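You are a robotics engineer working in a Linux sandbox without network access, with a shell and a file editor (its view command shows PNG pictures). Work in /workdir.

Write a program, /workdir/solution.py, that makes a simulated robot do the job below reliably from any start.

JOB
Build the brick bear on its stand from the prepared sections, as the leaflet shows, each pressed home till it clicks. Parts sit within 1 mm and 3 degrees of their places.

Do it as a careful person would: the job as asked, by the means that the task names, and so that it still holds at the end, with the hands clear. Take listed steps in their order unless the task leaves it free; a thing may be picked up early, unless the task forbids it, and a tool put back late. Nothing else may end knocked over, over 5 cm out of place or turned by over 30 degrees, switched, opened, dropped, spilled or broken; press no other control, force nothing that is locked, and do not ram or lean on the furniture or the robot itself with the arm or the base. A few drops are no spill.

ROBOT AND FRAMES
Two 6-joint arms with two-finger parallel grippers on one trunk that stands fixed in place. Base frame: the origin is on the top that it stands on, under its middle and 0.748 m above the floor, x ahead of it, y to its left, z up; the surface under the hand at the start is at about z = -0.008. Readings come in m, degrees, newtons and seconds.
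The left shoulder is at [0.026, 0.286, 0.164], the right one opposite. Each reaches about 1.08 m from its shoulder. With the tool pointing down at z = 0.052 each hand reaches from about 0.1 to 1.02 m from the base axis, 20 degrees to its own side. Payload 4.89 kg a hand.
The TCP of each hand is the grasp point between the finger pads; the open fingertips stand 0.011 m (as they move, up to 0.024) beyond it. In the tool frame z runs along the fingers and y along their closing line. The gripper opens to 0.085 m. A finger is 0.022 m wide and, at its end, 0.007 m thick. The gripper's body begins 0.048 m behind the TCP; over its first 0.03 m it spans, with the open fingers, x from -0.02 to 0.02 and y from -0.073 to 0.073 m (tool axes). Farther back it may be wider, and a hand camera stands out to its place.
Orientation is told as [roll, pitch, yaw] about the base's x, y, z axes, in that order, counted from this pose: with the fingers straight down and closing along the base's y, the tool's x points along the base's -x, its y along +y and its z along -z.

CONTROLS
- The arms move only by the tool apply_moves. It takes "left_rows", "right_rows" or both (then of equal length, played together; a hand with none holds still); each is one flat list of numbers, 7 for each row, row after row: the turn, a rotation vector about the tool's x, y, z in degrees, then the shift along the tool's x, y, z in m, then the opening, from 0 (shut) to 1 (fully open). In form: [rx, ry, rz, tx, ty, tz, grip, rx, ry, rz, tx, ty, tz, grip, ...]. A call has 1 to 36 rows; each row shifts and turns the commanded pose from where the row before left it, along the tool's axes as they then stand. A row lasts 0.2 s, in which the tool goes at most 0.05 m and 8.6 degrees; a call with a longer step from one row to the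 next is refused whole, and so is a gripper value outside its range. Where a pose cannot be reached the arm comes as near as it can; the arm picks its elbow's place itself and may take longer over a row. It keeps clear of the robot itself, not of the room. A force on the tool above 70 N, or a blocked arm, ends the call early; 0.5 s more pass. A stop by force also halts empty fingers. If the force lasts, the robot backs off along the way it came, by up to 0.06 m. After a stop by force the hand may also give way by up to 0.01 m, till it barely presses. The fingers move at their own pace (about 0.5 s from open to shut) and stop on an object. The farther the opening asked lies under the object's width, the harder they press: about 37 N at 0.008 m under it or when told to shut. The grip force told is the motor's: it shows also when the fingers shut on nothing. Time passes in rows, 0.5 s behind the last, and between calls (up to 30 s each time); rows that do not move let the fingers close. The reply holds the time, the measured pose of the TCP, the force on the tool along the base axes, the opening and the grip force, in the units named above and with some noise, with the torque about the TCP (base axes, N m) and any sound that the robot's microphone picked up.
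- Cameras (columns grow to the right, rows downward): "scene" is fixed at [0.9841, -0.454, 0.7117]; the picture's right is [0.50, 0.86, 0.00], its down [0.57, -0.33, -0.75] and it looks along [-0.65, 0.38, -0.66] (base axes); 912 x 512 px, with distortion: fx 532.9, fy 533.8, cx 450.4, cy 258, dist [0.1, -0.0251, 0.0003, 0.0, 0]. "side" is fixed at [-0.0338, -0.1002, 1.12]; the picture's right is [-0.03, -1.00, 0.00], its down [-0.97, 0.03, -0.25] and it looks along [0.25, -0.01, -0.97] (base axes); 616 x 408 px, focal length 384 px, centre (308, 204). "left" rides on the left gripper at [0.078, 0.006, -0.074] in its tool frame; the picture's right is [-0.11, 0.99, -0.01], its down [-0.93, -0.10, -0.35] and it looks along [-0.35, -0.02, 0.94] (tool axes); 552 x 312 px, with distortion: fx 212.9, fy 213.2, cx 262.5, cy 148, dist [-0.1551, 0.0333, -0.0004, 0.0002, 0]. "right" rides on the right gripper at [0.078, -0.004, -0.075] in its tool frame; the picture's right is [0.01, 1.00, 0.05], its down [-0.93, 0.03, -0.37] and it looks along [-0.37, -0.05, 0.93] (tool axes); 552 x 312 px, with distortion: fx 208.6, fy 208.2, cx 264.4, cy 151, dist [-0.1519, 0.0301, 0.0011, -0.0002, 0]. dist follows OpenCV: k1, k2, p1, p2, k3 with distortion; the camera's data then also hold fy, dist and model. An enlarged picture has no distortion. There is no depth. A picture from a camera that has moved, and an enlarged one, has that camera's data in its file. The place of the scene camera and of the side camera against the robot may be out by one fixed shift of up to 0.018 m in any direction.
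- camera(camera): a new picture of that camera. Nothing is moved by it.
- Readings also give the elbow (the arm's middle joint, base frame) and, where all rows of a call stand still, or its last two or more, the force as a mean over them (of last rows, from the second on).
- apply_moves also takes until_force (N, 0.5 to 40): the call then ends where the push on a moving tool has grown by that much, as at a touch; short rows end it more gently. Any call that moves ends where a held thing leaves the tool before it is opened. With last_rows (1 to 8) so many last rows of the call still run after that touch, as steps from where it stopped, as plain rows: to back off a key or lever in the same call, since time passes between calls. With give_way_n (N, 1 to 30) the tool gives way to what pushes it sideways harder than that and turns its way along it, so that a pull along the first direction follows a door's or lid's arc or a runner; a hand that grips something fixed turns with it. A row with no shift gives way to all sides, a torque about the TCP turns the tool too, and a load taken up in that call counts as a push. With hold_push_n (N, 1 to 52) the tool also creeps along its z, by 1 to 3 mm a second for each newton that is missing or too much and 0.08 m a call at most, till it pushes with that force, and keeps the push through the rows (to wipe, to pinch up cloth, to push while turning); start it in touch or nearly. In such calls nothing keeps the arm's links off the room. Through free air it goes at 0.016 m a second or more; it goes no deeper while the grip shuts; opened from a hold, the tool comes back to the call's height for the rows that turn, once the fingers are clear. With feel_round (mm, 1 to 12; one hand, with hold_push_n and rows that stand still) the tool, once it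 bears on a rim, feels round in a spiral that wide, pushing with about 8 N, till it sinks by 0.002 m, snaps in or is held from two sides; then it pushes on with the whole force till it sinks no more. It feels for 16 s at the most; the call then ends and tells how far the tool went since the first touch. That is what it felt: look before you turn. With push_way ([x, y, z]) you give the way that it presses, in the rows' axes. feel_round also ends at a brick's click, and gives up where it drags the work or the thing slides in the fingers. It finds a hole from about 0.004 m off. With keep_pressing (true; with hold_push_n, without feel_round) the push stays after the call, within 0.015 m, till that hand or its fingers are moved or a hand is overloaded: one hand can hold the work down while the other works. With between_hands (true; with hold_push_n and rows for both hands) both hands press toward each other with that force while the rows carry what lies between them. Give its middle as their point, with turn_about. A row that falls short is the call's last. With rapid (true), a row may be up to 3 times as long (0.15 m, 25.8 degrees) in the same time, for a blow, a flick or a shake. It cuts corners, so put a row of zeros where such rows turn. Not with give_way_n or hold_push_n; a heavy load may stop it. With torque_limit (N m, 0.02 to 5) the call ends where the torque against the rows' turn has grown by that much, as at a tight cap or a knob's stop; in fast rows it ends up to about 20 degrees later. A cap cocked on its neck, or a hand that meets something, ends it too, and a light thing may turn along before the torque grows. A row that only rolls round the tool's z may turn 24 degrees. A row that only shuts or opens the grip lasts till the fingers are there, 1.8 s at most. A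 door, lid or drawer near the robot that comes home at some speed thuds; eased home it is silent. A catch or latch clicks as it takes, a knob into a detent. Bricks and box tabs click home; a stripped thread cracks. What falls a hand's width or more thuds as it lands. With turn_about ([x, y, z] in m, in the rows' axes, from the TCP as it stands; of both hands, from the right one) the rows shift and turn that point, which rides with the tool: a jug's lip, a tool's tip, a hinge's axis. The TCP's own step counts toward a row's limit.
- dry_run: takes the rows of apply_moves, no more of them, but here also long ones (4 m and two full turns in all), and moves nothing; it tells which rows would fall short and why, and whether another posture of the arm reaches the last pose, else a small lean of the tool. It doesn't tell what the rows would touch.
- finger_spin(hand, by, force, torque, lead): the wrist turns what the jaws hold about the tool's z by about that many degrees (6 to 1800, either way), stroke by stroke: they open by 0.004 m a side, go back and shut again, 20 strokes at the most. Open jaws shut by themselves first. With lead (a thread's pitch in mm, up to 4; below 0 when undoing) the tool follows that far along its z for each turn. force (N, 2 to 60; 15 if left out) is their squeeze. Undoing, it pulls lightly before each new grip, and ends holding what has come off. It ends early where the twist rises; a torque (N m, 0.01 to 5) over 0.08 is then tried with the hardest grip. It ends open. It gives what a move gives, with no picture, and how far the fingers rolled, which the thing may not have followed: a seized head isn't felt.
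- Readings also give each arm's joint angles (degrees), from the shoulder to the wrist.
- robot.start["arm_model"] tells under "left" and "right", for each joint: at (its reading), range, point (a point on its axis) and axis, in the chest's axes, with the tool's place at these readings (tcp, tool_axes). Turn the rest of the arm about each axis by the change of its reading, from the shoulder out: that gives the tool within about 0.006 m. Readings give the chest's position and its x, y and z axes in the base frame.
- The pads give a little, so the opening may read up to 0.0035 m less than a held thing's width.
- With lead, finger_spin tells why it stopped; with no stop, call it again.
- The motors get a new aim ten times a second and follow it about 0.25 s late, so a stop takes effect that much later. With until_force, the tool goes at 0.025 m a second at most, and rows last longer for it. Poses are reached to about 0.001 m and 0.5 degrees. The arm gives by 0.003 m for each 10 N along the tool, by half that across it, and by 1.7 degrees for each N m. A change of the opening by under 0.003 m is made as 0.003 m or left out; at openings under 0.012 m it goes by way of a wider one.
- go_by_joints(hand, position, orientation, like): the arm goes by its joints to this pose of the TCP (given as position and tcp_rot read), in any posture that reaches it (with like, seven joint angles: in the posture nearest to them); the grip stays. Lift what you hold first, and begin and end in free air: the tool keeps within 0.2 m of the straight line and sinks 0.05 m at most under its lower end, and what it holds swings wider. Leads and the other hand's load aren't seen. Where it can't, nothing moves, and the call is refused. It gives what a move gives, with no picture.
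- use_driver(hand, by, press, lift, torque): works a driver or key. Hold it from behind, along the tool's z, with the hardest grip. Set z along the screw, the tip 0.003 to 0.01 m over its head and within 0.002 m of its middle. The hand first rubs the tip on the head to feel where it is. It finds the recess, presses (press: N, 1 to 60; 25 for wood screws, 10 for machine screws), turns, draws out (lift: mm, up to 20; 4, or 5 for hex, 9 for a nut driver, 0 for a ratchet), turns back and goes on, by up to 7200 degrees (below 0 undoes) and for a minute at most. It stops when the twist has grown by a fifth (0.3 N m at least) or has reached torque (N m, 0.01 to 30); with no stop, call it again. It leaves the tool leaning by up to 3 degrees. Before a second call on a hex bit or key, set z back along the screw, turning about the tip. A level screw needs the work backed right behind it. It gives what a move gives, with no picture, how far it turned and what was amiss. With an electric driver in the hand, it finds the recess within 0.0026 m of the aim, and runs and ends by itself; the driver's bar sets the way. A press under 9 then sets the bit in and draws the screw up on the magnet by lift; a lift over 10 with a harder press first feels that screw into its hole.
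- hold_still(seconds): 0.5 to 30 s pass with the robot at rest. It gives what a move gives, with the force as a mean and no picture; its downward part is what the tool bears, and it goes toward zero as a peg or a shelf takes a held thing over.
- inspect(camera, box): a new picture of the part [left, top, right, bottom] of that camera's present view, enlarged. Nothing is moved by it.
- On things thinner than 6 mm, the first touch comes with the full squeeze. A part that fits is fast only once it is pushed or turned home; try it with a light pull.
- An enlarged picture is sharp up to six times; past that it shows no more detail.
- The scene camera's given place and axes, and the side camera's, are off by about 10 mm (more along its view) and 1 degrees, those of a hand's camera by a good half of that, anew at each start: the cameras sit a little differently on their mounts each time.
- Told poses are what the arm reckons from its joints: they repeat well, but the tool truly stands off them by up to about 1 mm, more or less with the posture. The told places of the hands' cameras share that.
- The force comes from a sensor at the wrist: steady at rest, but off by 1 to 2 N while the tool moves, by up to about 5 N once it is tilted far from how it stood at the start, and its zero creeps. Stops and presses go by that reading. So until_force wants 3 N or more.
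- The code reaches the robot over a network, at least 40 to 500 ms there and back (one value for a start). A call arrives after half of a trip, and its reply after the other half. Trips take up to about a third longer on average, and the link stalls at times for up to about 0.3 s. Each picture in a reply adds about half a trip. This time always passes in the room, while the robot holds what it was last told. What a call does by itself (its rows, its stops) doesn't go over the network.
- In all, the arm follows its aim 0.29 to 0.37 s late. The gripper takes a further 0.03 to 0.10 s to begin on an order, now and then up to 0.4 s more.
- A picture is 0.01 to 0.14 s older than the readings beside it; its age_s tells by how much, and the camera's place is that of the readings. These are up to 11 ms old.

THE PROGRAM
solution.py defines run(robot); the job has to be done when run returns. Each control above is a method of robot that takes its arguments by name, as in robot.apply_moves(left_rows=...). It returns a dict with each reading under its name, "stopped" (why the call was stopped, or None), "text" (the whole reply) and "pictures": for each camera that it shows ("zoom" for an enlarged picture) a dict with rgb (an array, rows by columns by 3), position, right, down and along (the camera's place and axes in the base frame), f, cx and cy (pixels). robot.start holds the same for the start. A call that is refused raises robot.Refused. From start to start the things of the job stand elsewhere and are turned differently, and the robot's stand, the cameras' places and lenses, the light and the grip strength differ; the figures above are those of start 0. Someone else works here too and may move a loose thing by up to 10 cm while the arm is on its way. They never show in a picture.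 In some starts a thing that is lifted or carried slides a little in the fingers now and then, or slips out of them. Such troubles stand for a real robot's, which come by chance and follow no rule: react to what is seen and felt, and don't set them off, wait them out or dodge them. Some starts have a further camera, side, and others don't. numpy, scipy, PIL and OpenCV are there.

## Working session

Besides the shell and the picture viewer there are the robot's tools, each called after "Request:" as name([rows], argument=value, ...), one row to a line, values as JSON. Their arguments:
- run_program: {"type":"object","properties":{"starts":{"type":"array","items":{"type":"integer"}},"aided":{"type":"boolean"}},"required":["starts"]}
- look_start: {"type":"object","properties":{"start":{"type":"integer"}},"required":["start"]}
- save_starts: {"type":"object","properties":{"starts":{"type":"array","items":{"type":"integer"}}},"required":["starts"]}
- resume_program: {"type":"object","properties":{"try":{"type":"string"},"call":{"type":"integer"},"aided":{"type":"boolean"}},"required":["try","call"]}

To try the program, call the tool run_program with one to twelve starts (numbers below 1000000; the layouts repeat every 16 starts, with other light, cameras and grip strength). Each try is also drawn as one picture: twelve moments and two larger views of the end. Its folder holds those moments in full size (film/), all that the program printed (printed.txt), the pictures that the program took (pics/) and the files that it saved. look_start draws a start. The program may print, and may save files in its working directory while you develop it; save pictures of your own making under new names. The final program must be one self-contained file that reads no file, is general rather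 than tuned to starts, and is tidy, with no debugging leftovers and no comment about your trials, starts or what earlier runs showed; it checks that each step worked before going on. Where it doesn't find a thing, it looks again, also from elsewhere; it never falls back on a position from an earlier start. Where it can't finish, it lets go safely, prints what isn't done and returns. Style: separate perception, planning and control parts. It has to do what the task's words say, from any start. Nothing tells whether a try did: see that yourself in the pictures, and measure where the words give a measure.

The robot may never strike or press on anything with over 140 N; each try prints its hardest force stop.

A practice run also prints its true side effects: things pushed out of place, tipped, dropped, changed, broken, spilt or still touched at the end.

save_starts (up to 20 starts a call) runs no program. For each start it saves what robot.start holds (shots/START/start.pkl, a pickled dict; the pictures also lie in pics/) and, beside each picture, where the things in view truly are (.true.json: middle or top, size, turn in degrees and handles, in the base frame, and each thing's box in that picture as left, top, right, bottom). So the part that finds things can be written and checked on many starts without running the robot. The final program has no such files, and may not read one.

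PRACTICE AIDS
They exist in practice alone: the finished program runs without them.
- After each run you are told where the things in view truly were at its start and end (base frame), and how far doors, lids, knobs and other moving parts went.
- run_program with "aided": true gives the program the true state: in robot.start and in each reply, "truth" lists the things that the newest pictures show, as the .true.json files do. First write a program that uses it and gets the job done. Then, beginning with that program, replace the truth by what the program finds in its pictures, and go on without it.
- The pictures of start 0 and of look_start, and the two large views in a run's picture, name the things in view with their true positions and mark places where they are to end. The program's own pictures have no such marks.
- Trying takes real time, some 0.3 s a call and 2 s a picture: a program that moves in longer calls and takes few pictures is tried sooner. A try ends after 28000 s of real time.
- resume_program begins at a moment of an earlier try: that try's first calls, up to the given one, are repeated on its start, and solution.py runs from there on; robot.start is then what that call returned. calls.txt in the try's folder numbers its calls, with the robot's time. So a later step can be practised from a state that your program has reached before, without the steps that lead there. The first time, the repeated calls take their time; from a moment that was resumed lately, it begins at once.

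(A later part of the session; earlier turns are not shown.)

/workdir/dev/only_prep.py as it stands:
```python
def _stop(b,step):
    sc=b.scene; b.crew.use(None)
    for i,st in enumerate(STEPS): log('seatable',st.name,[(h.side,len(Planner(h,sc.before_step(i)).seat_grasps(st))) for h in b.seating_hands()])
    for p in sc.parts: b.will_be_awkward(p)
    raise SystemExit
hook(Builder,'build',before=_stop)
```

```bash
cd /workdir && wc -l src/*.py dev/trace.py dev/only_prep.py && cat src/a_geom.py src/b_model.py
```

```text
  120 src/a_geom.py
  173 src/b_model.py
  243 src/c_fit.py
  191 src/d_find.py
  119 src/e_arm.py
  261 src/f_plan.py
  209 src/g_hand.py
  167 src/h_look.py
  273 src/i_build.py
   72 dev/trace.py
    6 dev/only_prep.py
 1834 total
"""Builds the brick bear on its stand with two arms and their hand cameras.

The file has five parts: geometry, the model of the bear, perception, planning and control.
Lengths are in metres, angles in degrees, and poses are 4 x 4 matrices in the base frame.
"""
import itertools
from dataclasses import dataclass
from functools import cached_property, lru_cache

import cv2
import numpy as np
from scipy.spatial import ConvexHull
from scipy.spatial.transform import Rotation

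MM = 0.001


# ======================================================================================
# Geometry
# ======================================================================================

def frame(position=(0, 0, 0), rotation=None):
    pose = np.eye(4)
    pose[:3, 3] = position
    if rotation is not None:
        pose[:3, :3] = rotation
    return pose


def turn(axis, angle):
    return Rotation.from_euler(axis, angle, degrees=True).as_matrix()


def from_rotvec(vector):
    return Rotation.from_rotvec(vector, degrees=True).as_matrix()


def to_rotvec(rotation):
    return Rotation.from_matrix(rotation).as_rotvec(degrees=True)


def inverse(pose):
    return frame(-pose[:3, :3].T @ pose[:3, 3], pose[:3, :3].T)


def transform(pose, points):
    return np.asarray(points) @ pose[:3, :3].T + pose[:3, 3]


def shifted(pose, shift):
    return frame(pose[:3, 3] + shift, pose[:3, :3])


def raised(pose, height):
    return shifted(pose, (0, 0, height))


def at_height(pose, height):
    return raised(pose, height - pose[2, 3])


def turned(pose, angle, axis="z"):
    """The pose, turned about one of its own axes."""
    return pose @ frame(rotation=turn(axis, angle))


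def wrap(angle):
    return (angle + 180.0) % 360.0 - 180.0


def yaw_of(pose):
    return np.degrees(np.arctan2(pose[1, 0], pose[0, 0]))


def tilt_of(pose):
    return np.degrees(np.arccos(np.clip(pose[2, 2], -1, 1)))


def unit(vectors):
    return vectors / np.maximum(np.linalg.norm(vectors, axis=-1, keepdims=True), 1e-12)


def gap(a, b):
    """The distance and the angle between two poses."""
    return np.linalg.norm(a[:3, 3] - b[:3, 3]), np.linalg.norm(to_rotvec(a[:3, :3].T @ b[:3, :3]))


def box_corners(boxes):
    """The corners of boxes that are given as (low corner, high corner)."""
    return np.array([corner for box in boxes for corner in itertools.product(*np.transpose(box))])


def box_surfaces(boxes, pace):
    """Points all over the faces of the boxes, no more than a pace apart."""
    points = []
    for box in boxes:
        lines = [np.linspace(low, high, int((high - low) / pace) + 2) for low, high in np.transpose(box)]
        grid = np.array(list(itertools.product(*lines)))
        points.append(grid[(np.isclose(grid, box[0]) | np.isclose(grid, box[1])).any(axis=1)])
    return np.vstack(points)


def grown(boxes, margin):
    return np.asarray(boxes) + [[-margin], [margin]]


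def box_distance(points, low, high):
    return np.linalg.norm(np.maximum(np.maximum(low - points, points - high), 0), axis=-1)


def blocked(points, eye, boxes):
    """Which of the points are hidden from the eye by one of the boxes."""
    ray = eye - points
    ray = np.where(np.abs(ray) < 1e-9, 1e-9, ray)[:, None]
    a = (boxes[None, :, 0] - points[:, None]) / ray
    b = (boxes[None, :, 1] - points[:, None]) / ray
    enter = np.maximum(np.minimum(a, b).max(axis=2), 0)
    leave = np.minimum(np.maximum(a, b).min(axis=2), 1)
    return (leave > enter).any(axis=1)


# ======================================================================================
# The bear, as the leaflet shows it
# ======================================================================================

PITCH, COURSE, STUD_HEIGHT, STUD_RADIUS = 8 * MM, 6.4 * MM, 1.7 * MM, 2.4 * MM
COLOURS = ".wrbgtnkop"  # none, white, red, blue, green, tan, brown, black, orange, pink


class Shape:
    """A solid of coloured cells. Its front faces -y and its origin lies in its underside."""

    def __init__(self, name, cells, lines, symmetry=1, bevel=0.15 * MM, studs=()):
        self.name, self.symmetry, self.sharp = name, symmetry, bevel < 0.25 * MM
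        self.cells, self.lines, self.members = cells, lines, [(self, np.eye(4))]
        self.low = np.array([line[0] for line in lines])
        self.high = np.array([line[-1] for line in lines])
        self.middle = (self.low + self.high) / 2
        self.radius = np.linalg.norm(self.high - self.low) / 2
        self.boxes = self._boxes()
        self.corners = np.unique(box_corners(self.boxes), axis=0)
        self.faces, self.face_normals, self.face_colours = map(np.array, zip(*self._faces(studs)))
        points, self.tangents, self.sides, self.side_colours, self.convex = map(
            np.array, zip(*self._edges(), *self._stud_rims(studs)))
        outward = self.sides.sum(axis=1)
        self.points = points - outward * np.where(self.convex, bevel, 0.0)[:, None]
        self.probes = points + 0.2 * MM * outward

    @classmethod
    def of_bricks(cls, name, courses, back, symmetry=1):
        """Courses run from the bottom up and their rows from the back (at y = back studs) to the front."""
        cells = np.array([[[COLOURS.index(c) for c in row] for row in course.split()[::-1]]
                          for course in courses]).T
        nx, ny, nz = cells.shape
        lines = [(np.arange(nx + 1) - nx / 2) * PITCH, (np.arange(ny + 1) - ny + back) * PITCH,
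                 np.arange(nz + 1) * COURSE]
        return cls(name, cells, lines, symmetry)

    def _colour(self, index):
        inside = all(0 <= i < n for i, n in zip(index, self.cells.shape))
        return self.cells[tuple(index)] if inside else 0

    def _node(self, index):
        return np.array([line[i] for line, i in zip(self.lines, index)])

    def _boxes(self):
        left, boxes = self.cells > 0, []
        while left.any():
            low = np.argwhere(left)[0]
            high = low + 1
            for axis in (2, 1, 0):
                while high[axis] < left.shape[axis]:
                    high[axis] += 1
                    if not self.cells[tuple(map(slice, low, high))].all():
                        high[axis] -= 1
                        break
            left[tuple(map(slice, low, high))] = False
            boxes.append((self._node(low), self._node(high)))
        return np.array(boxes)

    def _faces(self, studs):
        step = np.eye(3, dtype=int)
        for index, axis, sign in itertools.product(np.argwhere(self.cells), range(3), (-1, 1)):
            if not self._colour(index + sign * step[axis]):
                base, u, v = index + (sign > 0) * step[axis], step[axis - 1], step[axis - 2]
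                yield [self._node(base + d) for d in (0, u, u + v, v)], sign * step[axis], self._colour(index)
        for stud in studs:
            square = np.array([(-1, -1, 0), (1, -1, 0), (1, 1, 0), (-1, 1, 0)]) * 0.9 * STUD_RADIUS
            yield stud + square, step[2], COLOURS.index("o")

    def _edges(self):
        """Points on every crease and colour border, with the two faces that meet there."""
        step = np.eye(3, dtype=int)
        for axis in range(3):
            u, v = step[axis - 1], step[axis - 2]
            ring = [0 * u, -u, -u - v, -v]
            for node in map(np.array, np.ndindex(*(self.cells.shape + u + v))):
                colours = [self._colour(node + d) for d in ring]
                faces = [(ring[j % 4] - ring[i], colours[i]) for i in range(4) for j in (i - 1, i + 1)
                         if colours[i] and not colours[j % 4]]
                if len(faces) != 2:
                    continue
                normals, face_colours = zip(*faces)
                if (normals[0] == normals[1]).all() and face_colours[0] == face_colours[1]:
                    continue
                a, b = self._node(node), self._node(node + step[axis])
                count = int(np.linalg.norm(b - a) / (2.6 * MM))
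                for k in range(count):
                    yield (a + (b - a) * (k + 0.5) / count, step[axis], normals, face_colours,
                           np.count_nonzero(colours) == 1)

    @staticmethod
    def _stud_rims(studs):
        for stud, angle in itertools.product(studs, range(0, 360, 45)):
            radial, tangent, up = turn("z", angle).T
            yield stud + STUD_RADIUS * radial, tangent, (up, up), (COLOURS.index("o"), COLOURS.index("w")), False


class Assembly:
    """Shapes that are joined, each with its place. It can be looked for like a single shape."""
    name, symmetry = "bear", 1

    def __init__(self, members):
        self.members = members
        self.corners = np.vstack([transform(place, shape.corners) for shape, place in members])
        self.faces = np.vstack([transform(place, shape.faces) for shape, place in members])
        self.face_normals = np.vstack([shape.face_normals @ place[:3, :3].T for shape, place in members])
        self.face_colours = np.concatenate([shape.face_colours for shape, _ in members])
        self.boxes = np.vstack([np.sort(transform(place, shape.boxes), axis=1) for shape, place in members])
        self.low, self.high = self.corners.min(axis=0), self.corners.max(axis=0)
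        self.middle = (self.low + self.high) / 2


def rounded(colour, width, depth, front=None):
    """A course without its four corner cells, with a front row of its own if one is given."""
    end = "." + colour * (width - 2) + "."
    return " ".join([end] + [colour * width] * (depth - 2) + [front or end])


def make_stand():
    cells = np.full((3, 3, 1), COLOURS.index("w"))
    cells[1, 1, 0] = COLOURS.index("r")
    lines = [np.array(line) * MM for line in ((-64, -24, 24, 64), (-48, -46, -38, 48), (0, 16))]
    studs = [np.array((x, y, 16.8)) * MM for x in (-28, -20, 20, 28) for y in (-4, 4)]
    return Shape("stand", cells, lines, bevel=0.35 * MM, studs=studs)


STAND = make_stand()
BOOT = Shape.of_bricks("boot", ["wwww " * 5 + ".ww.", "rrrr " * 5 + ".rr.",
                                "rrrr " * 4 + "rwwr ....", "rrrr " * 4 + ".... ...."], back=2)
LEG = Shape.of_bricks("leg", [rounded("b", 4, 4)] * 3, back=2, symmetry=4)
HIP = Shape.of_bricks("hip piece", [rounded("b", 10, 6)] * 2 + [rounded("k", 10, 6, ".kkkookkk.")], back=3)
CHEST = Shape.of_bricks("chest piece", [rounded("r", 10, 6), rounded("r", 10, 6, ".rrrwwrrr.")] * 2, back=3)
SCARF = Shape.of_bricks("scarf", [rounded("g", 6, 6) + " ...gg.", rounded("g", 6, 6) + " ......"], back=3)
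ARM = Shape.of_bricks("arm", ["rrrr rrrr"] * 2 + ["..rr ..rr"] * 2 + ["..ww ..ww", "..tt ..tt"], back=1)
HEAD = Shape.of_bricks("head", ["..tttt.. " + ".tttttt. " * 4 + "..tttt.. ........",
                                rounded("t", 8, 6, ".twwwwt.") + " ........",
                                rounded("t", 8, 6, ".twwwwt.") + " ...ww...",
                                rounded("t", 8, 6) + " ...kk...",
                                rounded("t", 8, 6, ".tkttkt.") + " ........",
                                rounded("t", 8, 6) + " ........",
                                "........ " + rounded("t", 8, 4) + " ........ ........"], back=3)
EAR = Shape.of_bricks("ear", ["nnn nnn", "npn npn", "nnn nnn"], back=1, symmetry=2)
HAT = Shape.of_bricks("hat", ["wwww " * 4, "rrrr " * 4, rounded("r", 4, 4), ".... .ww. .ww. ...."],
                      back=2, symmetry=4)


@dataclass(eq=False)
class Step:
    """One section and its place on the stand."""
    name: str
    shape: Shape
    place: np.ndarray


def step(name, shape, studs_right, course, yaw=0):
    return Step(name, shape, frame((studs_right * PITCH, 0, STAND.high[2] + course * COURSE), turn("z", yaw)))


STEPS = [step("first boot", BOOT, -3, 0), step("second boot", BOOT, 3, 0),
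         step("first leg", LEG, -3, 4), step("second leg", LEG, 3, 4),
         step("hip piece", HIP, 0, 7), step("chest piece", CHEST, 0, 10), step("scarf", SCARF, 0, 14),
         step("first arm", ARM, -5, 14, 180), step("second arm", ARM, 5, 14),
         step("head", HEAD, 0, 16),
         step("first ear", EAR, -3.5, 23, 180), step("second ear", EAR, 3.5, 23),
         step("hat", HAT, 0, 23)]
TWO_FACED = (HIP, CHEST, HEAD)


def bear_after(count):
    """The stand with the sections of the first steps on it."""
    return Assembly(STAND.members + [(step.shape, step.place) for step in STEPS[:count]])
```

```bash
cd /workdir && cat src/c_fit.py
```

```text
# ======================================================================================
# Perception: pictures, and the fit of a shape's edges to them
# ======================================================================================

def told_pose(picture):
    axes = np.array([picture["right"], picture["down"], picture["along"]]).T
    return frame(picture["position"], Rotation.from_matrix(axes).as_matrix())


class Lens:
    """Maps points in a camera's axes to pixels and back."""

    def __init__(self, picture):
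        self.focal = np.array([picture["f"], picture.get("fy", picture["f"])])
        self.centre = np.array([picture["cx"], picture["cy"]]) - 0.5
        self.k1, self.k2 = picture.get("dist", (0, 0))[:2]
        self.size = np.array(picture["rgb"].shape[1::-1])

    def project(self, points):
        flat = points[..., :2] / np.maximum(points[..., 2:], 1e-3)
        r2 = np.minimum((flat ** 2).sum(axis=-1, keepdims=True), 4.0)
        return self.centre + self.focal * flat * (1 + self.k1 * r2 + self.k2 * r2 ** 2)

    def rays(self, pixels):
        flat = bent = (np.asarray(pixels, float) - self.centre) / self.focal
        for _ in range(12 if self.k1 else 0):
            r2 = np.minimum((flat ** 2).sum(axis=-1, keepdims=True), 4.0)
            flat = bent / (1 + self.k1 * r2 + self.k2 * r2 ** 2)
        return np.concatenate([flat, np.ones_like(flat[..., :1])], axis=-1)

    def shows(self, pixels, margin=0.0):
        return ((pixels > margin) & (pixels < self.size - 1 - margin)).all(axis=-1)


class Mount:
    """How a camera truly sits against the place that is told for it."""

    def __init__(self):
        self.error, self.gauged = np.eye(4), False


class View:
    """A picture with its camera, and the solids (boxes, pose) that are known to stand in its way."""

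    def __init__(self, picture, mount, screens=(), tool=None):
        self.lens, self.told, self.mount = Lens(picture), told_pose(picture), mount
        self.screens, self.tool = list(screens), tool
        self.rgb = np.asarray(picture["rgb"], np.float32) / 255
        red, green, blue = np.moveaxis(self.rgb ** 0.8, -1, 0)
        chroma = cv2.GaussianBlur(np.dstack([red - green, (red + green) / 2 - blue]), (0, 0), 0.8)
        self.contrast = np.dstack([cv2.GaussianBlur((red + green + blue) / 3, (0, 0), 0.7), 1.3 * chroma])

    @property
    def pose(self):
        return self.told @ self.mount.error

    def project(self, points):
        return self.lens.project(transform(inverse(self.pose), points))

    def onto_level(self, pixels, height):
        rays = self.lens.rays(pixels) @ self.pose[:3, :3].T
        return self.pose[:3, 3] + rays * (height - self.pose[2, 3]) / np.minimum(rays[..., 2:], -1e-3)

    def hides(self, points, others=()):
        hidden = np.zeros(len(points), bool)
        for boxes, pose in [*self.screens, *others]:
            local = inverse(pose)
            hidden |= blocked(transform(local, points), transform(local, self.pose[:3, 3]), boxes)
        return hidden


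def sample(image, pixels):
    grid = pixels.reshape(len(pixels), -1, 2).astype(np.float32)
    values = cv2.remap(image, grid, None, cv2.INTER_LINEAR, borderMode=cv2.BORDER_REPLICATE)
    return values.reshape(pixels.shape[:-1] + image.shape[2:])


class Body:
    """A shape or an assembly, with a guess of its pose and how far off that may be.

    The spread holds three lengths and three angles, along and about the given axes.
    """

    def __init__(self, shape, pose, spread, views, axes=np.eye(3), pivot=None):
        self.shape, self.members = shape, shape.members
        self.guess, self.pose, self.views, self.axes = pose, pose, views, axes
        self.spread = np.concatenate([spread[:3], np.radians(spread[3:])])
        self.pivot = np.zeros(3) if pivot is None else pivot
        self.support, self.likeness = 0.0, 0.0

    def visible_edges(self, view):
        """Points on the edges that the view shows, with their directions, in the body's axes."""
        solids = [(shape.boxes, self.pose @ place) for shape, place in self.members]
        points, tangents = [], []
        for shape, place in self.members:
            sight = unit(transform(inverse(self.pose @ place), view.pose[:3, 3]) - shape.points)
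            facing = np.einsum("nsk,nk->ns", shape.sides, sight)
            nearer, farther = facing.max(axis=1), facing.min(axis=1)
            outline = shape.convex & (nearer > 0.04) & (farther < 0)
            keep = outline | ((farther > 0.08) & (shape.sharp | ~shape.convex))
            keep[keep] = ~view.hides(transform(self.pose @ place, shape.probes[keep]), solids)
            points.append(transform(place, shape.points[keep]))
            tangents.append(shape.tangents[keep] @ place[:3, :3].T)
        return np.vstack(points), np.vstack(tangents)

    def drift(self):
        shift = transform(self.pose, self.pivot) - transform(self.guess, self.pivot)
        spin = np.radians(to_rotvec(self.pose[:3, :3] @ self.guess[:3, :3].T))
        return np.concatenate([shift @ self.axes, spin @ self.axes])

    def nudge(self, change):
        pivot = transform(self.pose, self.pivot)
        spin = from_rotvec(np.degrees(self.axes @ change[3:]))
        self.pose = frame(pivot + self.axes @ change[:3], spin) @ frame(-pivot) @ self.pose


class EdgeMatches:
    """Where a picture has its strongest step within reach of each of a body's edge points."""

    def __init__(self, body, view, edges, reach):
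        self.body, self.view = body, view
        points, tangents = edges
        to_camera = inverse(view.pose) @ body.pose
        pixels = view.lens.project(transform(to_camera, points))
        along = view.lens.project(transform(to_camera, points + MM * tangents)) - pixels
        self.scale = view.lens.focal[0] / max(transform(to_camera, body.pivot)[2], 0.05)
        self.reach = max(reach * self.scale, 2.0)
        keep = view.lens.shows(pixels, 3.0) & (np.linalg.norm(along, axis=1) > 0.25 * MM * self.scale)
        self.points, pixels, along = points[keep], pixels[keep], along[keep]
        self.normals = unit(along) @ np.array([[0, 1], [-1, 0]])
        self.found, self.weights = pixels, np.zeros(len(pixels))
        if len(pixels):
            self._search(pixels, along)

    def _search(self, pixels, along):
        pace = max(self.reach / 16, 0.5)
        count, half = int(self.reach / pace) + 1, 2
        offsets = pace * np.arange(-count - half, count + half + 1)
        spots = (pixels[:, None, None] + offsets[:, None, None] * self.normals[:, None, None]
                 + np.linspace(-1, 1, 7)[:, None] * along[:, None, None])
        profile = sample(self.view.contrast, spots).mean(axis=2)
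        rise = profile[:, 4:] + profile[:, 3:-1] - profile[:, 1:-3] - profile[:, :-4]
        strength, offsets = np.linalg.norm(rise, axis=2) / 2, offsets[half + 1:-half - 1]
        before, middle, after = strength[:, :-2], strength[:, 1:-1], strength[:, 2:]
        peaks = middle * ((middle >= before) & (middle > after))
        best = np.arange(len(pixels)), np.argmax(peaks * np.exp(-0.8 * (offsets / self.reach) ** 2), axis=1)
        bend = np.minimum(before[best] + after[best] - 2 * middle[best], -1e-6)
        between = np.clip((before[best] - after[best]) / (2 * bend), -0.5, 0.5)
        self.found = pixels + (offsets[best[1]] + pace * between)[:, None] * self.normals
        self.weights = peaks[best] ** 2 / (peaks[best] ** 2 + 0.025 ** 2)

    def misses(self):
        pixels = self.view.project(transform(self.body.pose, self.points))
        return ((self.found - pixels) * self.normals).sum(axis=1)

    def equations(self, tightness):
        """Weighted rows that tie the misses to a change of the body's pose and of the camera's mount."""
        body, camera = self.body, self.view.pose
        world = transform(body.pose, self.points)
        seen = transform(inverse(camera), world)
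        pull = self.normals * self.view.lens.focal / seen[:, 2:]
        pull = np.column_stack([pull, -(pull * seen[:, :2]).sum(axis=1) / seen[:, 2]])
        push = pull @ camera[:3, :3].T
        lever = np.cross(world - transform(body.pose, body.pivot), push)
        misses = self.misses()
        limit = max(tightness * self.reach, 0.6)
        weights = np.sqrt(self.weights) / (1 + (misses / limit) ** 2) / max(0.5 * MM * self.scale, 1.0)
        return (np.hstack([push @ body.axes, lever @ body.axes]) * weights[:, None],
                -np.hstack([pull, np.cross(seen, pull)]) * weights[:, None], misses * weights)

    def agreement(self):
        return self.weights * np.exp(-(self.misses() / max(0.35 * MM * self.scale, 0.9)) ** 2)


def solve_step(bodies, matches, mount, tightness):
    size = 6 * len(bodies) + 6
    spread = np.concatenate([body.spread for body in bodies] + [[8 * MM] * 3, np.radians([1.0] * 3)])
    error = mount.error if mount else np.eye(4)
    drift = np.concatenate([body.drift() for body in bodies] + [error[:3, 3], np.radians(to_rotvec(error[:3, :3]))])
    normal, right = np.diag(spread ** -2), -drift / spread ** 2
    for match in matches:
        of_body, of_mount, misses = match.equations(tightness)
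        rows, at = np.zeros((len(misses), size)), 6 * bodies.index(match.body)
        rows[:, at:at + 6] = of_body
        rows[:, -6:] = of_mount * (match.view.mount is mount)
        normal += rows.T @ rows
        right += rows.T @ misses
    change = np.linalg.solve(normal, right).reshape(-1, 6)
    for body, own in zip(bodies, change):
        body.nudge(own)
    if mount:
        mount.error = error @ frame(change[-1, :3], from_rotvec(np.degrees(change[-1, 3:])))


def fit_edges(bodies, reach, mount=None):
    """Moves the bodies, and the mount if one is given, until their edges lie on those of their views."""
    reaches = [reach, reach]
    while reaches[-1] > 0.5 * MM:
        reaches.append(max(0.6 * reaches[-1], 0.5 * MM))
    pairs = [(body, view) for body in bodies for view in body.views]
    for stage, reach in enumerate(reaches + reaches[-1:]):
        if stage in (0, 2):
            edges = [body.visible_edges(view) for body, view in pairs]
        matches = [EdgeMatches(body, view, seen, reach) for (body, view), seen in zip(pairs, edges)]
        for tightness in (1.0, 0.6, 0.4):
            solve_step(bodies, matches, mount, tightness)
    for body in bodies:
        agreement = np.concatenate([match.agreement() for match in matches if match.body is body])
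        body.support = agreement.sum() / max(len(agreement), 20)
    return bodies[0]



def gauge_mount(mount, sightings, level):
    """Finds a camera's mount from sightings of one upright thing at several rolls of the wrist."""
    rows = np.vstack([np.hstack([np.eye(3, 2), -body.views[0].pose[:3, :3]]) for body in sightings])
    answer = np.linalg.lstsq(rows, np.concatenate([body.pose[:3, 3] - (0, 0, level) for body in sightings]))[0]
    before, mount.error = mount.error, mount.error @ frame(answer[2:])
    pose = frame((*answer[:2], level), turn("z", yaw_of(sightings[-1].pose)))
    body = Body(sightings[0].shape, pose, [5 * MM, 5 * MM, 0.1 * MM, 0.1, 0.1, 3],
                [body.views[0] for body in sightings])
    for reach in (5 * MM, 2 * MM):
        fit_edges([body], reach, mount)
    if body.support < 0.82 * np.mean([body.support for body in sightings]):
        mount.error = before
        return None
    mount.gauged = True
    return body


def fit_in_hand(view, shape, held):
    """Where a shape sits in the fingers, in the tool's axes, given where it sat last."""
    def fit(x, z, tilt, spread):
        guess = view.tool @ frame((x * MM, 0, z * MM), turn("y", tilt)) @ held
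        return fit_edges([Body(shape, guess, spread, [view], axes=view.tool[:3, :3])], 2 * MM)

    firm = fit(0, 0, 0, [0.7 * MM, 0.5 * MM, 0.3 * MM, 0.1, 0.2, 0.1])
    slid = max((fit(*start, [2 * MM, 0.5 * MM, 2 * MM, 0.3, 4, 0.3])
                for start in itertools.product((0, -3, 3), (0, 3, 6), (0, -9, 9))), key=lambda body: body.support)
    distance, angle = gap(firm.pose, slid.pose)
    has_slid = (distance > 1.2 * MM or angle > 2.5) and slid.support > firm.support + 0.12
    return inverse(view.tool) @ (slid if has_slid else firm).pose
```

```bash
cd /workdir && cat src/d_find.py src/e_arm.py
```

```text
# ======================================================================================
# Perception: finding things on the table
# ======================================================================================

# The bricks' colours as shares of the grey table's red, green and blue, in the order of COLOURS.
TINTS = np.array([(1, 1, 1), (1.45, 1.42, 1.37), (1.15, 0.22, 0.21), (0.85, 1.22, 1.5), (0.2, 0.78, 0.32),
                  (1.35, 1.22, 0.83), (0.52, 0.3, 0.21), (0.5, 0.5, 0.5), (1.4, 1.04, 0.2), (1.3, 0.8, 0.92)])
SHADES = {1.0: 0.6, 0.65: 0.15, 0.42: 0.15, 0.27: 0.1}
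GLARES = {0.0: 0.6, 0.35: 0.2, 0.6: 0.1, 0.9: 0.06, 1.3: 0.04}
WORK_AREA = np.array([(-0.08, -0.58), (0.7, 0.58)])
ON_TABLE = [4 * MM, 4 * MM, 0.5 * MM, 0.1, 0.1, 6]
UNGAUGED = [10 * MM, 10 * MM, 10 * MM, 0.7, 0.7, 6]


def colour_features(tints):
    """Two coordinates of hue and saturation, and the logarithm of the brightness."""
    red, green, blue = np.moveaxis(tints, -1, 0)
    bright = tints.max(axis=-1) + 0.1
    return (red - (green + blue) / 2) / bright, 0.866 * (green - blue) / bright, np.log(bright)


def colour_evidence(tints):
    """For each colour and pixel, how much likelier that colour is than anything at all, as a logarithm."""
    a, b, bright = colour_features(tints)

    def density(tint, hue_spread, bright_spread):
        a0, b0, bright0 = map(float, colour_features(tint))
        hue_spread += 0.16 * float(np.hypot(a0, b0))
        distance = ((a - a0) ** 2 + (b - b0) ** 2) / hue_spread ** 2 + ((bright - bright0) / bright_spread) ** 2
        return np.exp(-np.minimum(distance, 60) / 2) / (hue_spread ** 2 * bright_spread)

    table = 0.8 * density(TINTS[0], 0.025, 0.06) + 0.2 * density(0.75 * TINTS[0], 0.035, 0.3)
    bricks = [sum(p * q * density(np.hypot(shade * tint, shade * glare), 0.04, 0.18)
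                  for shade, p in SHADES.items() for glare, q in GLARES.items()) for tint in TINTS[1:]]
    anything = 0.7 * table + 0.033 * sum(bricks) + 0.02
    return np.log(np.array([anything] + bricks) / anything * 0.95 + 0.05).astype(np.float32)


class Patch:
    """A square of the table as a view shows it, laid out flat: columns run along x and rows along y."""

    def __init__(self, view, centre, half, grain):
        self.view, self.grain, self.centre, self.corner = view, grain, centre, centre - (half, half, 0)
        size = int(2 * half / grain) + 1
        points = self.point(np.dstack(np.meshgrid(range(size), range(size))))
        ahead, pixels = transform(inverse(view.pose), points)[..., 2], view.project(points)
        self.seen = view.lens.shows(pixels) & (ahead > 0.03)
        self.seen[self.seen] = ~view.hides(points[self.seen])
        blur = 0.35 * grain * view.lens.focal[0] / max(ahead.mean(), 0.1)
        rgb = sample(cv2.GaussianBlur(view.rgb, (0, 0), blur), pixels)
        grey = self.seen & (rgb.min(axis=2) > 0.7 * rgb.max(axis=2)) & (rgb.max(axis=2) > 0.15)
        nearest = np.argsort(np.abs(np.linalg.norm(points[grey] - centre, axis=1) - min(half, 0.2)))
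        table = rgb[grey][nearest[:len(nearest) // 2]]
        self.tints = rgb / np.median(table, axis=0) if len(table) else rgb

    @cached_property
    def evidence(self):
        return colour_evidence(self.tints) * self.seen

    def point(self, cells):
        return self.corner + self.grain * np.asarray(cells) @ np.eye(2, 3)

    def cell(self, points):
        """Where the line of sight through each point meets the patch."""
        eye = self.view.pose[:3, 3]
        flat = eye + (points - eye) * (self.corner[2] - eye[2]) / np.minimum(points[..., 2:] - eye[2], -0.03)
        return (flat - self.corner)[..., :2] / self.grain

    def drawing(self, shape, pose):
        """The colour that each cell would show if the shape stood at the pose."""
        towards = transform(inverse(pose), self.view.pose[:3, 3]) - shape.faces.mean(axis=1)
        facing = np.flatnonzero((towards * shape.face_normals).sum(axis=1) > 0)
        facing = facing[np.lexsort([-np.linalg.norm(towards[facing], axis=1),
                                    np.round(shape.faces[facing].mean(axis=1) @ pose[2, :3], 4)])]
        outlines = np.round(16 * self.cell(transform(pose, shape.faces[facing]))).astype(np.int32)
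        drawing = np.zeros(2 * np.array(self.seen.shape), np.uint8)
        for outline, colour in zip(outlines, shape.face_colours[facing].tolist()):
            cv2.fillConvexPoly(drawing, outline, colour, shift=3)
        return drawing[::2, ::2]

    def likeness(self, shape, pose):
        """The evidence of the colours for a shape at a pose, in all and for each cell."""
        drawing = self.drawing(shape, pose)
        total = np.take_along_axis(self.evidence, drawing[None], axis=0).sum()
        return total, total / max(np.count_nonzero(drawing), 1)

    def centred(self, shape, pose):
        """The pose, shifted level until the shape's middle shows at the patch's centre."""
        eye, middle = self.view.pose[:3, 3], transform(pose, shape.middle)
        return shifted(pose, eye + (self.centre - eye) * (middle[2] - eye[2]) / (self.centre[2] - eye[2]) - middle)

    def slide(self, shape, pose):
        """Shifts a shape to where its colours agree best, while it still covers the patch's centre."""
        drawing = self.drawing(shape, pose)
        left, top, width, height = cv2.boundingRect(drawing)
        if not width:
            return 0.0, pose
        drawing = np.pad(drawing[top:top + height, left:left + width], 3)
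        size = np.array(drawing.shape[::-1])
        low = len(self.seen) // 2 - size + 1
        crop = np.column_stack([np.eye(2), -low])
        scores = sum(cv2.matchTemplate(cv2.warpAffine(self.evidence[colour], crop, (2 * size - 1).tolist()),
                                       np.float32(drawing == colour), cv2.TM_CCORR)
                     for colour in np.unique(drawing)[1:])
        _, best, _, place = cv2.minMaxLoc(scores, cv2.dilate(drawing[::-1, ::-1], np.ones((7, 7))))
        shift = self.point(low + place + 3) - self.point((left, top))
        depths = self.view.pose[2, 3] - np.array([transform(pose, shape.middle)[2], self.centre[2]])
        return best, shifted(pose, shift * depths[0] / depths[1])


def resting_poses(shape, level, any_face=False):
    """The ways in which a shape can lie on the table, in steps of its turn."""
    faces = [("x", 0)] + any_face * [("x", 90), ("x", -90), ("y", 90), ("y", -90), ("x", 180)]
    for axis, angle in faces:
        height = level - (shape.corners @ turn(axis, angle)[2]).min()
        for yaw in range(0, 360 if angle else 360 // shape.symmetry, 10):
            yield frame((0, 0, height), turn("z", yaw) @ turn(axis, angle))


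def patch_for(view, spot, shapes):
    return Patch(view, spot, max(np.linalg.norm(shape.high - shape.low) for shape in shapes) / 2 + 0.05, 1.5 * MM)


def identify(view, spot, shapes, any_face=False):
    """Which of the shapes shows at a spot of the table, as a fitted body, or None."""
    patch, rated = patch_for(view, spot, shapes), []
    for shape in shapes:
        guesses = sorted((patch.slide(shape, patch.centred(shape, pose))
                          for pose in resting_poses(shape, spot[2], any_face)), key=lambda guess: -guess[0])
        tried = []
        for score, pose in guesses:
            if len(tried) == 3 + 5 * any_face or score <= 0.75 * guesses[0][0]:
                break
            if all(gap(other, pose)[1] > 14 for other in tried):
                tried.append(patch.slide(shape, pose)[1])
        for pose in tried:
            if patch.likeness(shape, pose)[1] > 0.2:
                body = fit_edges([Body(shape, pose, ON_TABLE if view.mount.gauged else UNGAUGED, [view])], 4 * MM)
                total, body.likeness = patch.likeness(shape, body.pose)
                if body.support > 0.5 and body.likeness > 0.3 and body.support + 0.1 * body.likeness > 0.72:
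                    rated.append((total * body.support ** 2, body))
    return max(rated, key=lambda pair: pair[0])[1] if rated else None


def facing_right_way(shape, pose, views):
    """The pose or its half turn, whichever agrees better with the colours in the views."""
    patches = [patch_for(view, view.onto_level(view.project(transform(pose, shape.middle)), pose[2, 3]), [shape])
               for view in views]
    return max((pose, turned(pose, 180)), key=lambda way: sum(patch.likeness(shape, way)[0] for patch in patches))


def strange_spots(view, level, solids):
    """Spots of the table, the largest first, where the view shows colour that no known solid explains."""
    patch = Patch(view, np.append(WORK_AREA.mean(axis=0), level), np.ptp(WORK_AREA, axis=0).max() / 2, 2.5 * MM)
    a, b, bright = colour_features(cv2.GaussianBlur(patch.tints, (0, 0), 1.0))
    mask = (np.hypot(a, b) > 0.12) & (bright > -1.2) & patch.seen
    mask[mask] = ~view.hides(patch.point(np.argwhere(mask)[:, ::-1]), solids)
    count, labels, stats, _ = cv2.connectedComponentsWithStats(np.uint8(mask))
    depth, areas = cv2.distanceTransform(np.uint8(mask), cv2.DIST_L2, 3), stats[:, 4] * patch.grain ** 2
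    spots = []
    for label in sorted(range(1, count), key=lambda label: -areas[label]):
        if (9 * MM) ** 2 < areas[label] < 0.2 ** 2:
            _, thickness, _, cell = cv2.minMaxLoc(depth, np.uint8(labels == label))
            spot = patch.point(cell)
            if thickness > 1.2 and (WORK_AREA[0] < spot[:2]).all() and (spot[:2] < WORK_AREA[1]).all():
                spots.append(spot)
    return spots


def find_leaflet_foot(view, level):
    """The ends of the nearest long printed line that runs across in front of the robot, or None."""
    patch = Patch(view, np.array([0.8, 0, level]), 0.45, 2 * MM)
    grey = cv2.blur(np.log(patch.tints.mean(axis=2) + 0.05), (1, 5))
    dark = cv2.morphologyEx(grey, cv2.MORPH_BLACKHAT, np.ones((1, 7)))
    dark *= cv2.erode(np.uint8(patch.seen), np.ones((9, 9)))
    marks = np.argwhere((dark > 0.06) & (dark == cv2.dilate(dark, np.ones((1, 5)))))
    points, lines = patch.point(marks[:, ::-1]), []
    for yaw in np.arange(-25, 25, 0.5):
        ahead, across, _ = (points @ turn("z", yaw)).T
        counts = np.convolve(np.histogram(ahead, 600, (0, 600 * patch.grain))[0], np.ones(3), "same")
        for index in np.flatnonzero(counts * patch.grain > 0.24):
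            distance = (index + 0.5) * patch.grain
            along = np.sort(across[np.abs(ahead - distance) < 1.5 * patch.grain])
            runs = np.split(along, np.flatnonzero(np.diff(along) > 8 * MM) + 1)
            along = np.concatenate([[]] + [run for run in runs if len(run) > 10])
            if len(along) * patch.grain > 0.22:
                ends = np.array([(distance, along[0], level), (distance, along[-1], level)]) @ turn("z", yaw).T
                lines.append((ends[:, 0].mean() - 0.1 * len(along) * patch.grain, ends))
    return min(lines, key=lambda line: line[0])[1] if lines else None

# ======================================================================================
# Planning: the arm's build and its ways
# ======================================================================================

FULL_OPENING = 85 * MM
FINGER_WIDTH = 22 * MM
ROLL_LIMIT = 168.0
LINK_RADII = (0.08, 0.06, 0.07, 0.05, 0.06, 0.06, 0.05)


def tool_down(position, facing):
    """The tool pointing down, with its camera on the side that faces the given way."""
    return frame(position, turn("z", facing) @ np.diag([1.0, -1.0, -1.0]))


def tip_reach(opening):
    """How far the fingertips stand beyond the TCP: they swing forward as they close."""
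    link = 59 * MM
    return 24 * MM - link + np.sqrt(link ** 2 - (opening / 2 - 5.5 * MM) ** 2)


def finger_boxes(opening):
    tip, half, x = tip_reach(opening), opening / 2, FINGER_WIDTH / 2
    one = np.array([[(-x, half, tip - 38 * MM), (x, half + 7.5 * MM, tip)],
                    [(-x, half, tip - 38 * MM), (x, half + 14 * MM, tip - 14 * MM)],
                    [(-x - 3 * MM, half + 3 * MM, -60 * MM), (x + 3 * MM, half + 30 * MM, tip - 34 * MM)]])
    return np.vstack([one, np.sort(one * (1, -1, 1), axis=1)])


@lru_cache(maxsize=64)
def hand_points(opening):
    """Points on the fingers, the gripper's body and the cameras on both its sides, in the tool's axes."""
    body = np.array([[(-20, -73, -78), (20, 73, -48)], [(-40, -45, -140), (40, 45, -78)],
                     [(-102, -28, -110), (102, 28, -62)]]) * MM
    return np.vstack([box_surfaces(finger_boxes(opening), 11 * MM), box_surfaces(body, 20 * MM)])


class Linkage:
    """The kinematics of one arm in its elbow-up posture, from the arm model."""

    def __init__(self, start, side):
        model, chest = start["arm_model"][side], np.array(start["chest position"])
        points, across = np.array(model["point"]) + chest, np.array(model["axis"][1])
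        self.base = points[0]
        self.offsets = (points - self.base) @ across
        flat = points - np.outer(self.offsets, across)
        self.upper, self.fore = np.linalg.norm(flat[3] - flat[1]), np.linalg.norm(flat[4] - flat[3])
        self.knuckle = abs((points[6] - points[5]) @ model["axis"][5])
        self.tool = abs((np.array(model["tcp"]) + chest - points[5]) @ model["axis"][6])
        self.outward = np.sign(self.base[1])

    def _wrist(self, position, pointing):
        """The wrist's centre, the level axis across the arm and the axis of the last but one joint."""
        centre = position - self.tool * pointing
        x, y = (centre - self.base)[:2]
        heading = np.arctan2(y, x) - np.arcsin(np.clip(self.offsets[6] / np.hypot(x, y), -1, 1))
        across = np.array([-np.sin(heading), np.cos(heading), 0])
        return centre, across, unit(np.cross(pointing, across))

    def roll(self, pose):
        axis = self._wrist(pose[:3, 3], pose[:3, 2])[2]
        return np.degrees(np.arctan2(-axis @ pose[:3, 1], -axis @ pose[:3, 0]))

    def pose(self, position, roll, pointing=np.array([0, 0, -1.0])):
        x = from_rotvec(-roll * pointing) @ -self._wrist(np.asarray(position), pointing)[2]
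        return frame(position, np.column_stack([x, np.cross(pointing, x), pointing]))

    def joints(self, pose):
        """The line through the arm's links from its base to the gripper, or None if the pose is out of reach."""
        centre, across, axis = self._wrist(pose[:3, 3], pose[:3, 2])
        wrist = centre - self.knuckle * axis - self.offsets[5] * across
        span = np.linalg.norm(wrist - self.base)
        if not 0.15 < span < 0.985 * (self.upper + self.fore) or abs(self.roll(pose)) > ROLL_LIMIT + 1:
            return None
        rise = np.degrees(np.arccos((self.upper ** 2 + span ** 2 - self.fore ** 2) / (2 * self.upper * span)))
        elbow = self.base + self.upper * from_rotvec(-rise * across) @ unit(wrist - self.base)
        flat = np.repeat([self.base, elbow, wrist], 2, axis=0)
        return np.vstack([flat + np.outer(self.offsets[[0, 1, 1, 4, 4, 5]], across), centre,
                          pose[:3, 3] - 0.14 * pose[:3, 2]])

    def balls(self, pose):
        """Centres and radii of balls that hold the arm's links, or None if the pose is out of reach."""
        joints = self.joints(pose)
        if joints is None:
            return None
        return np.vstack([np.column_stack([np.linspace(a, b, 9), np.full(9, radius)])
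                          for a, b, radius in zip(joints, joints[1:], LINK_RADII)])

    def polar(self, position):
        x, y = (position - self.base)[:2]
        return np.array([np.hypot(x, y), np.degrees(np.arctan2(y, x)), position[2]])

    def stretch(self, position):
        """How far a place lies from the middle of the arm's range."""
        return abs(self.polar(position)[0] - 0.64 * (self.upper + self.fore))

    def strain(self, pose):
        return self.stretch(pose[:3, 3]) + 0.0002 * abs(self.roll(pose))

    def around_base(self, radius, bearing, height):
        return np.append(self.base[:2] + radius * turn("z", bearing)[:2, 0], height)

    def between(self, a, b, share, swing=False):
        """A pose on the way from a to b, straight or swung round the base, that keeps the wrist in range."""
        def mix(first, second):
            return first + share * (second - first)

        position = (self.around_base(*mix(self.polar(a[:3, 3]), self.polar(b[:3, 3]))) if swing
                    else mix(a[:3, 3], b[:3, 3]))
        return self.pose(position, mix(self.roll(a), self.roll(b)), unit(mix(a[:3, 2], b[:3, 2])))

    def way(self, a, b, pace=0.04, angle=7.5, swing=False):
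        """Poses from a to b that lie no more than a pace and an angle apart."""
        coarse = [self.between(a, b, share, swing) for share in np.linspace(0, 1, 7)]
        length, sweep = 6 * np.max([gap(p, q) for p, q in zip(coarse, coarse[1:])], axis=0)
        count = int(max(length / pace, sweep / angle)) + 1
        return [self.between(a, b, k / count, swing) for k in range(1, count + 1)]
```

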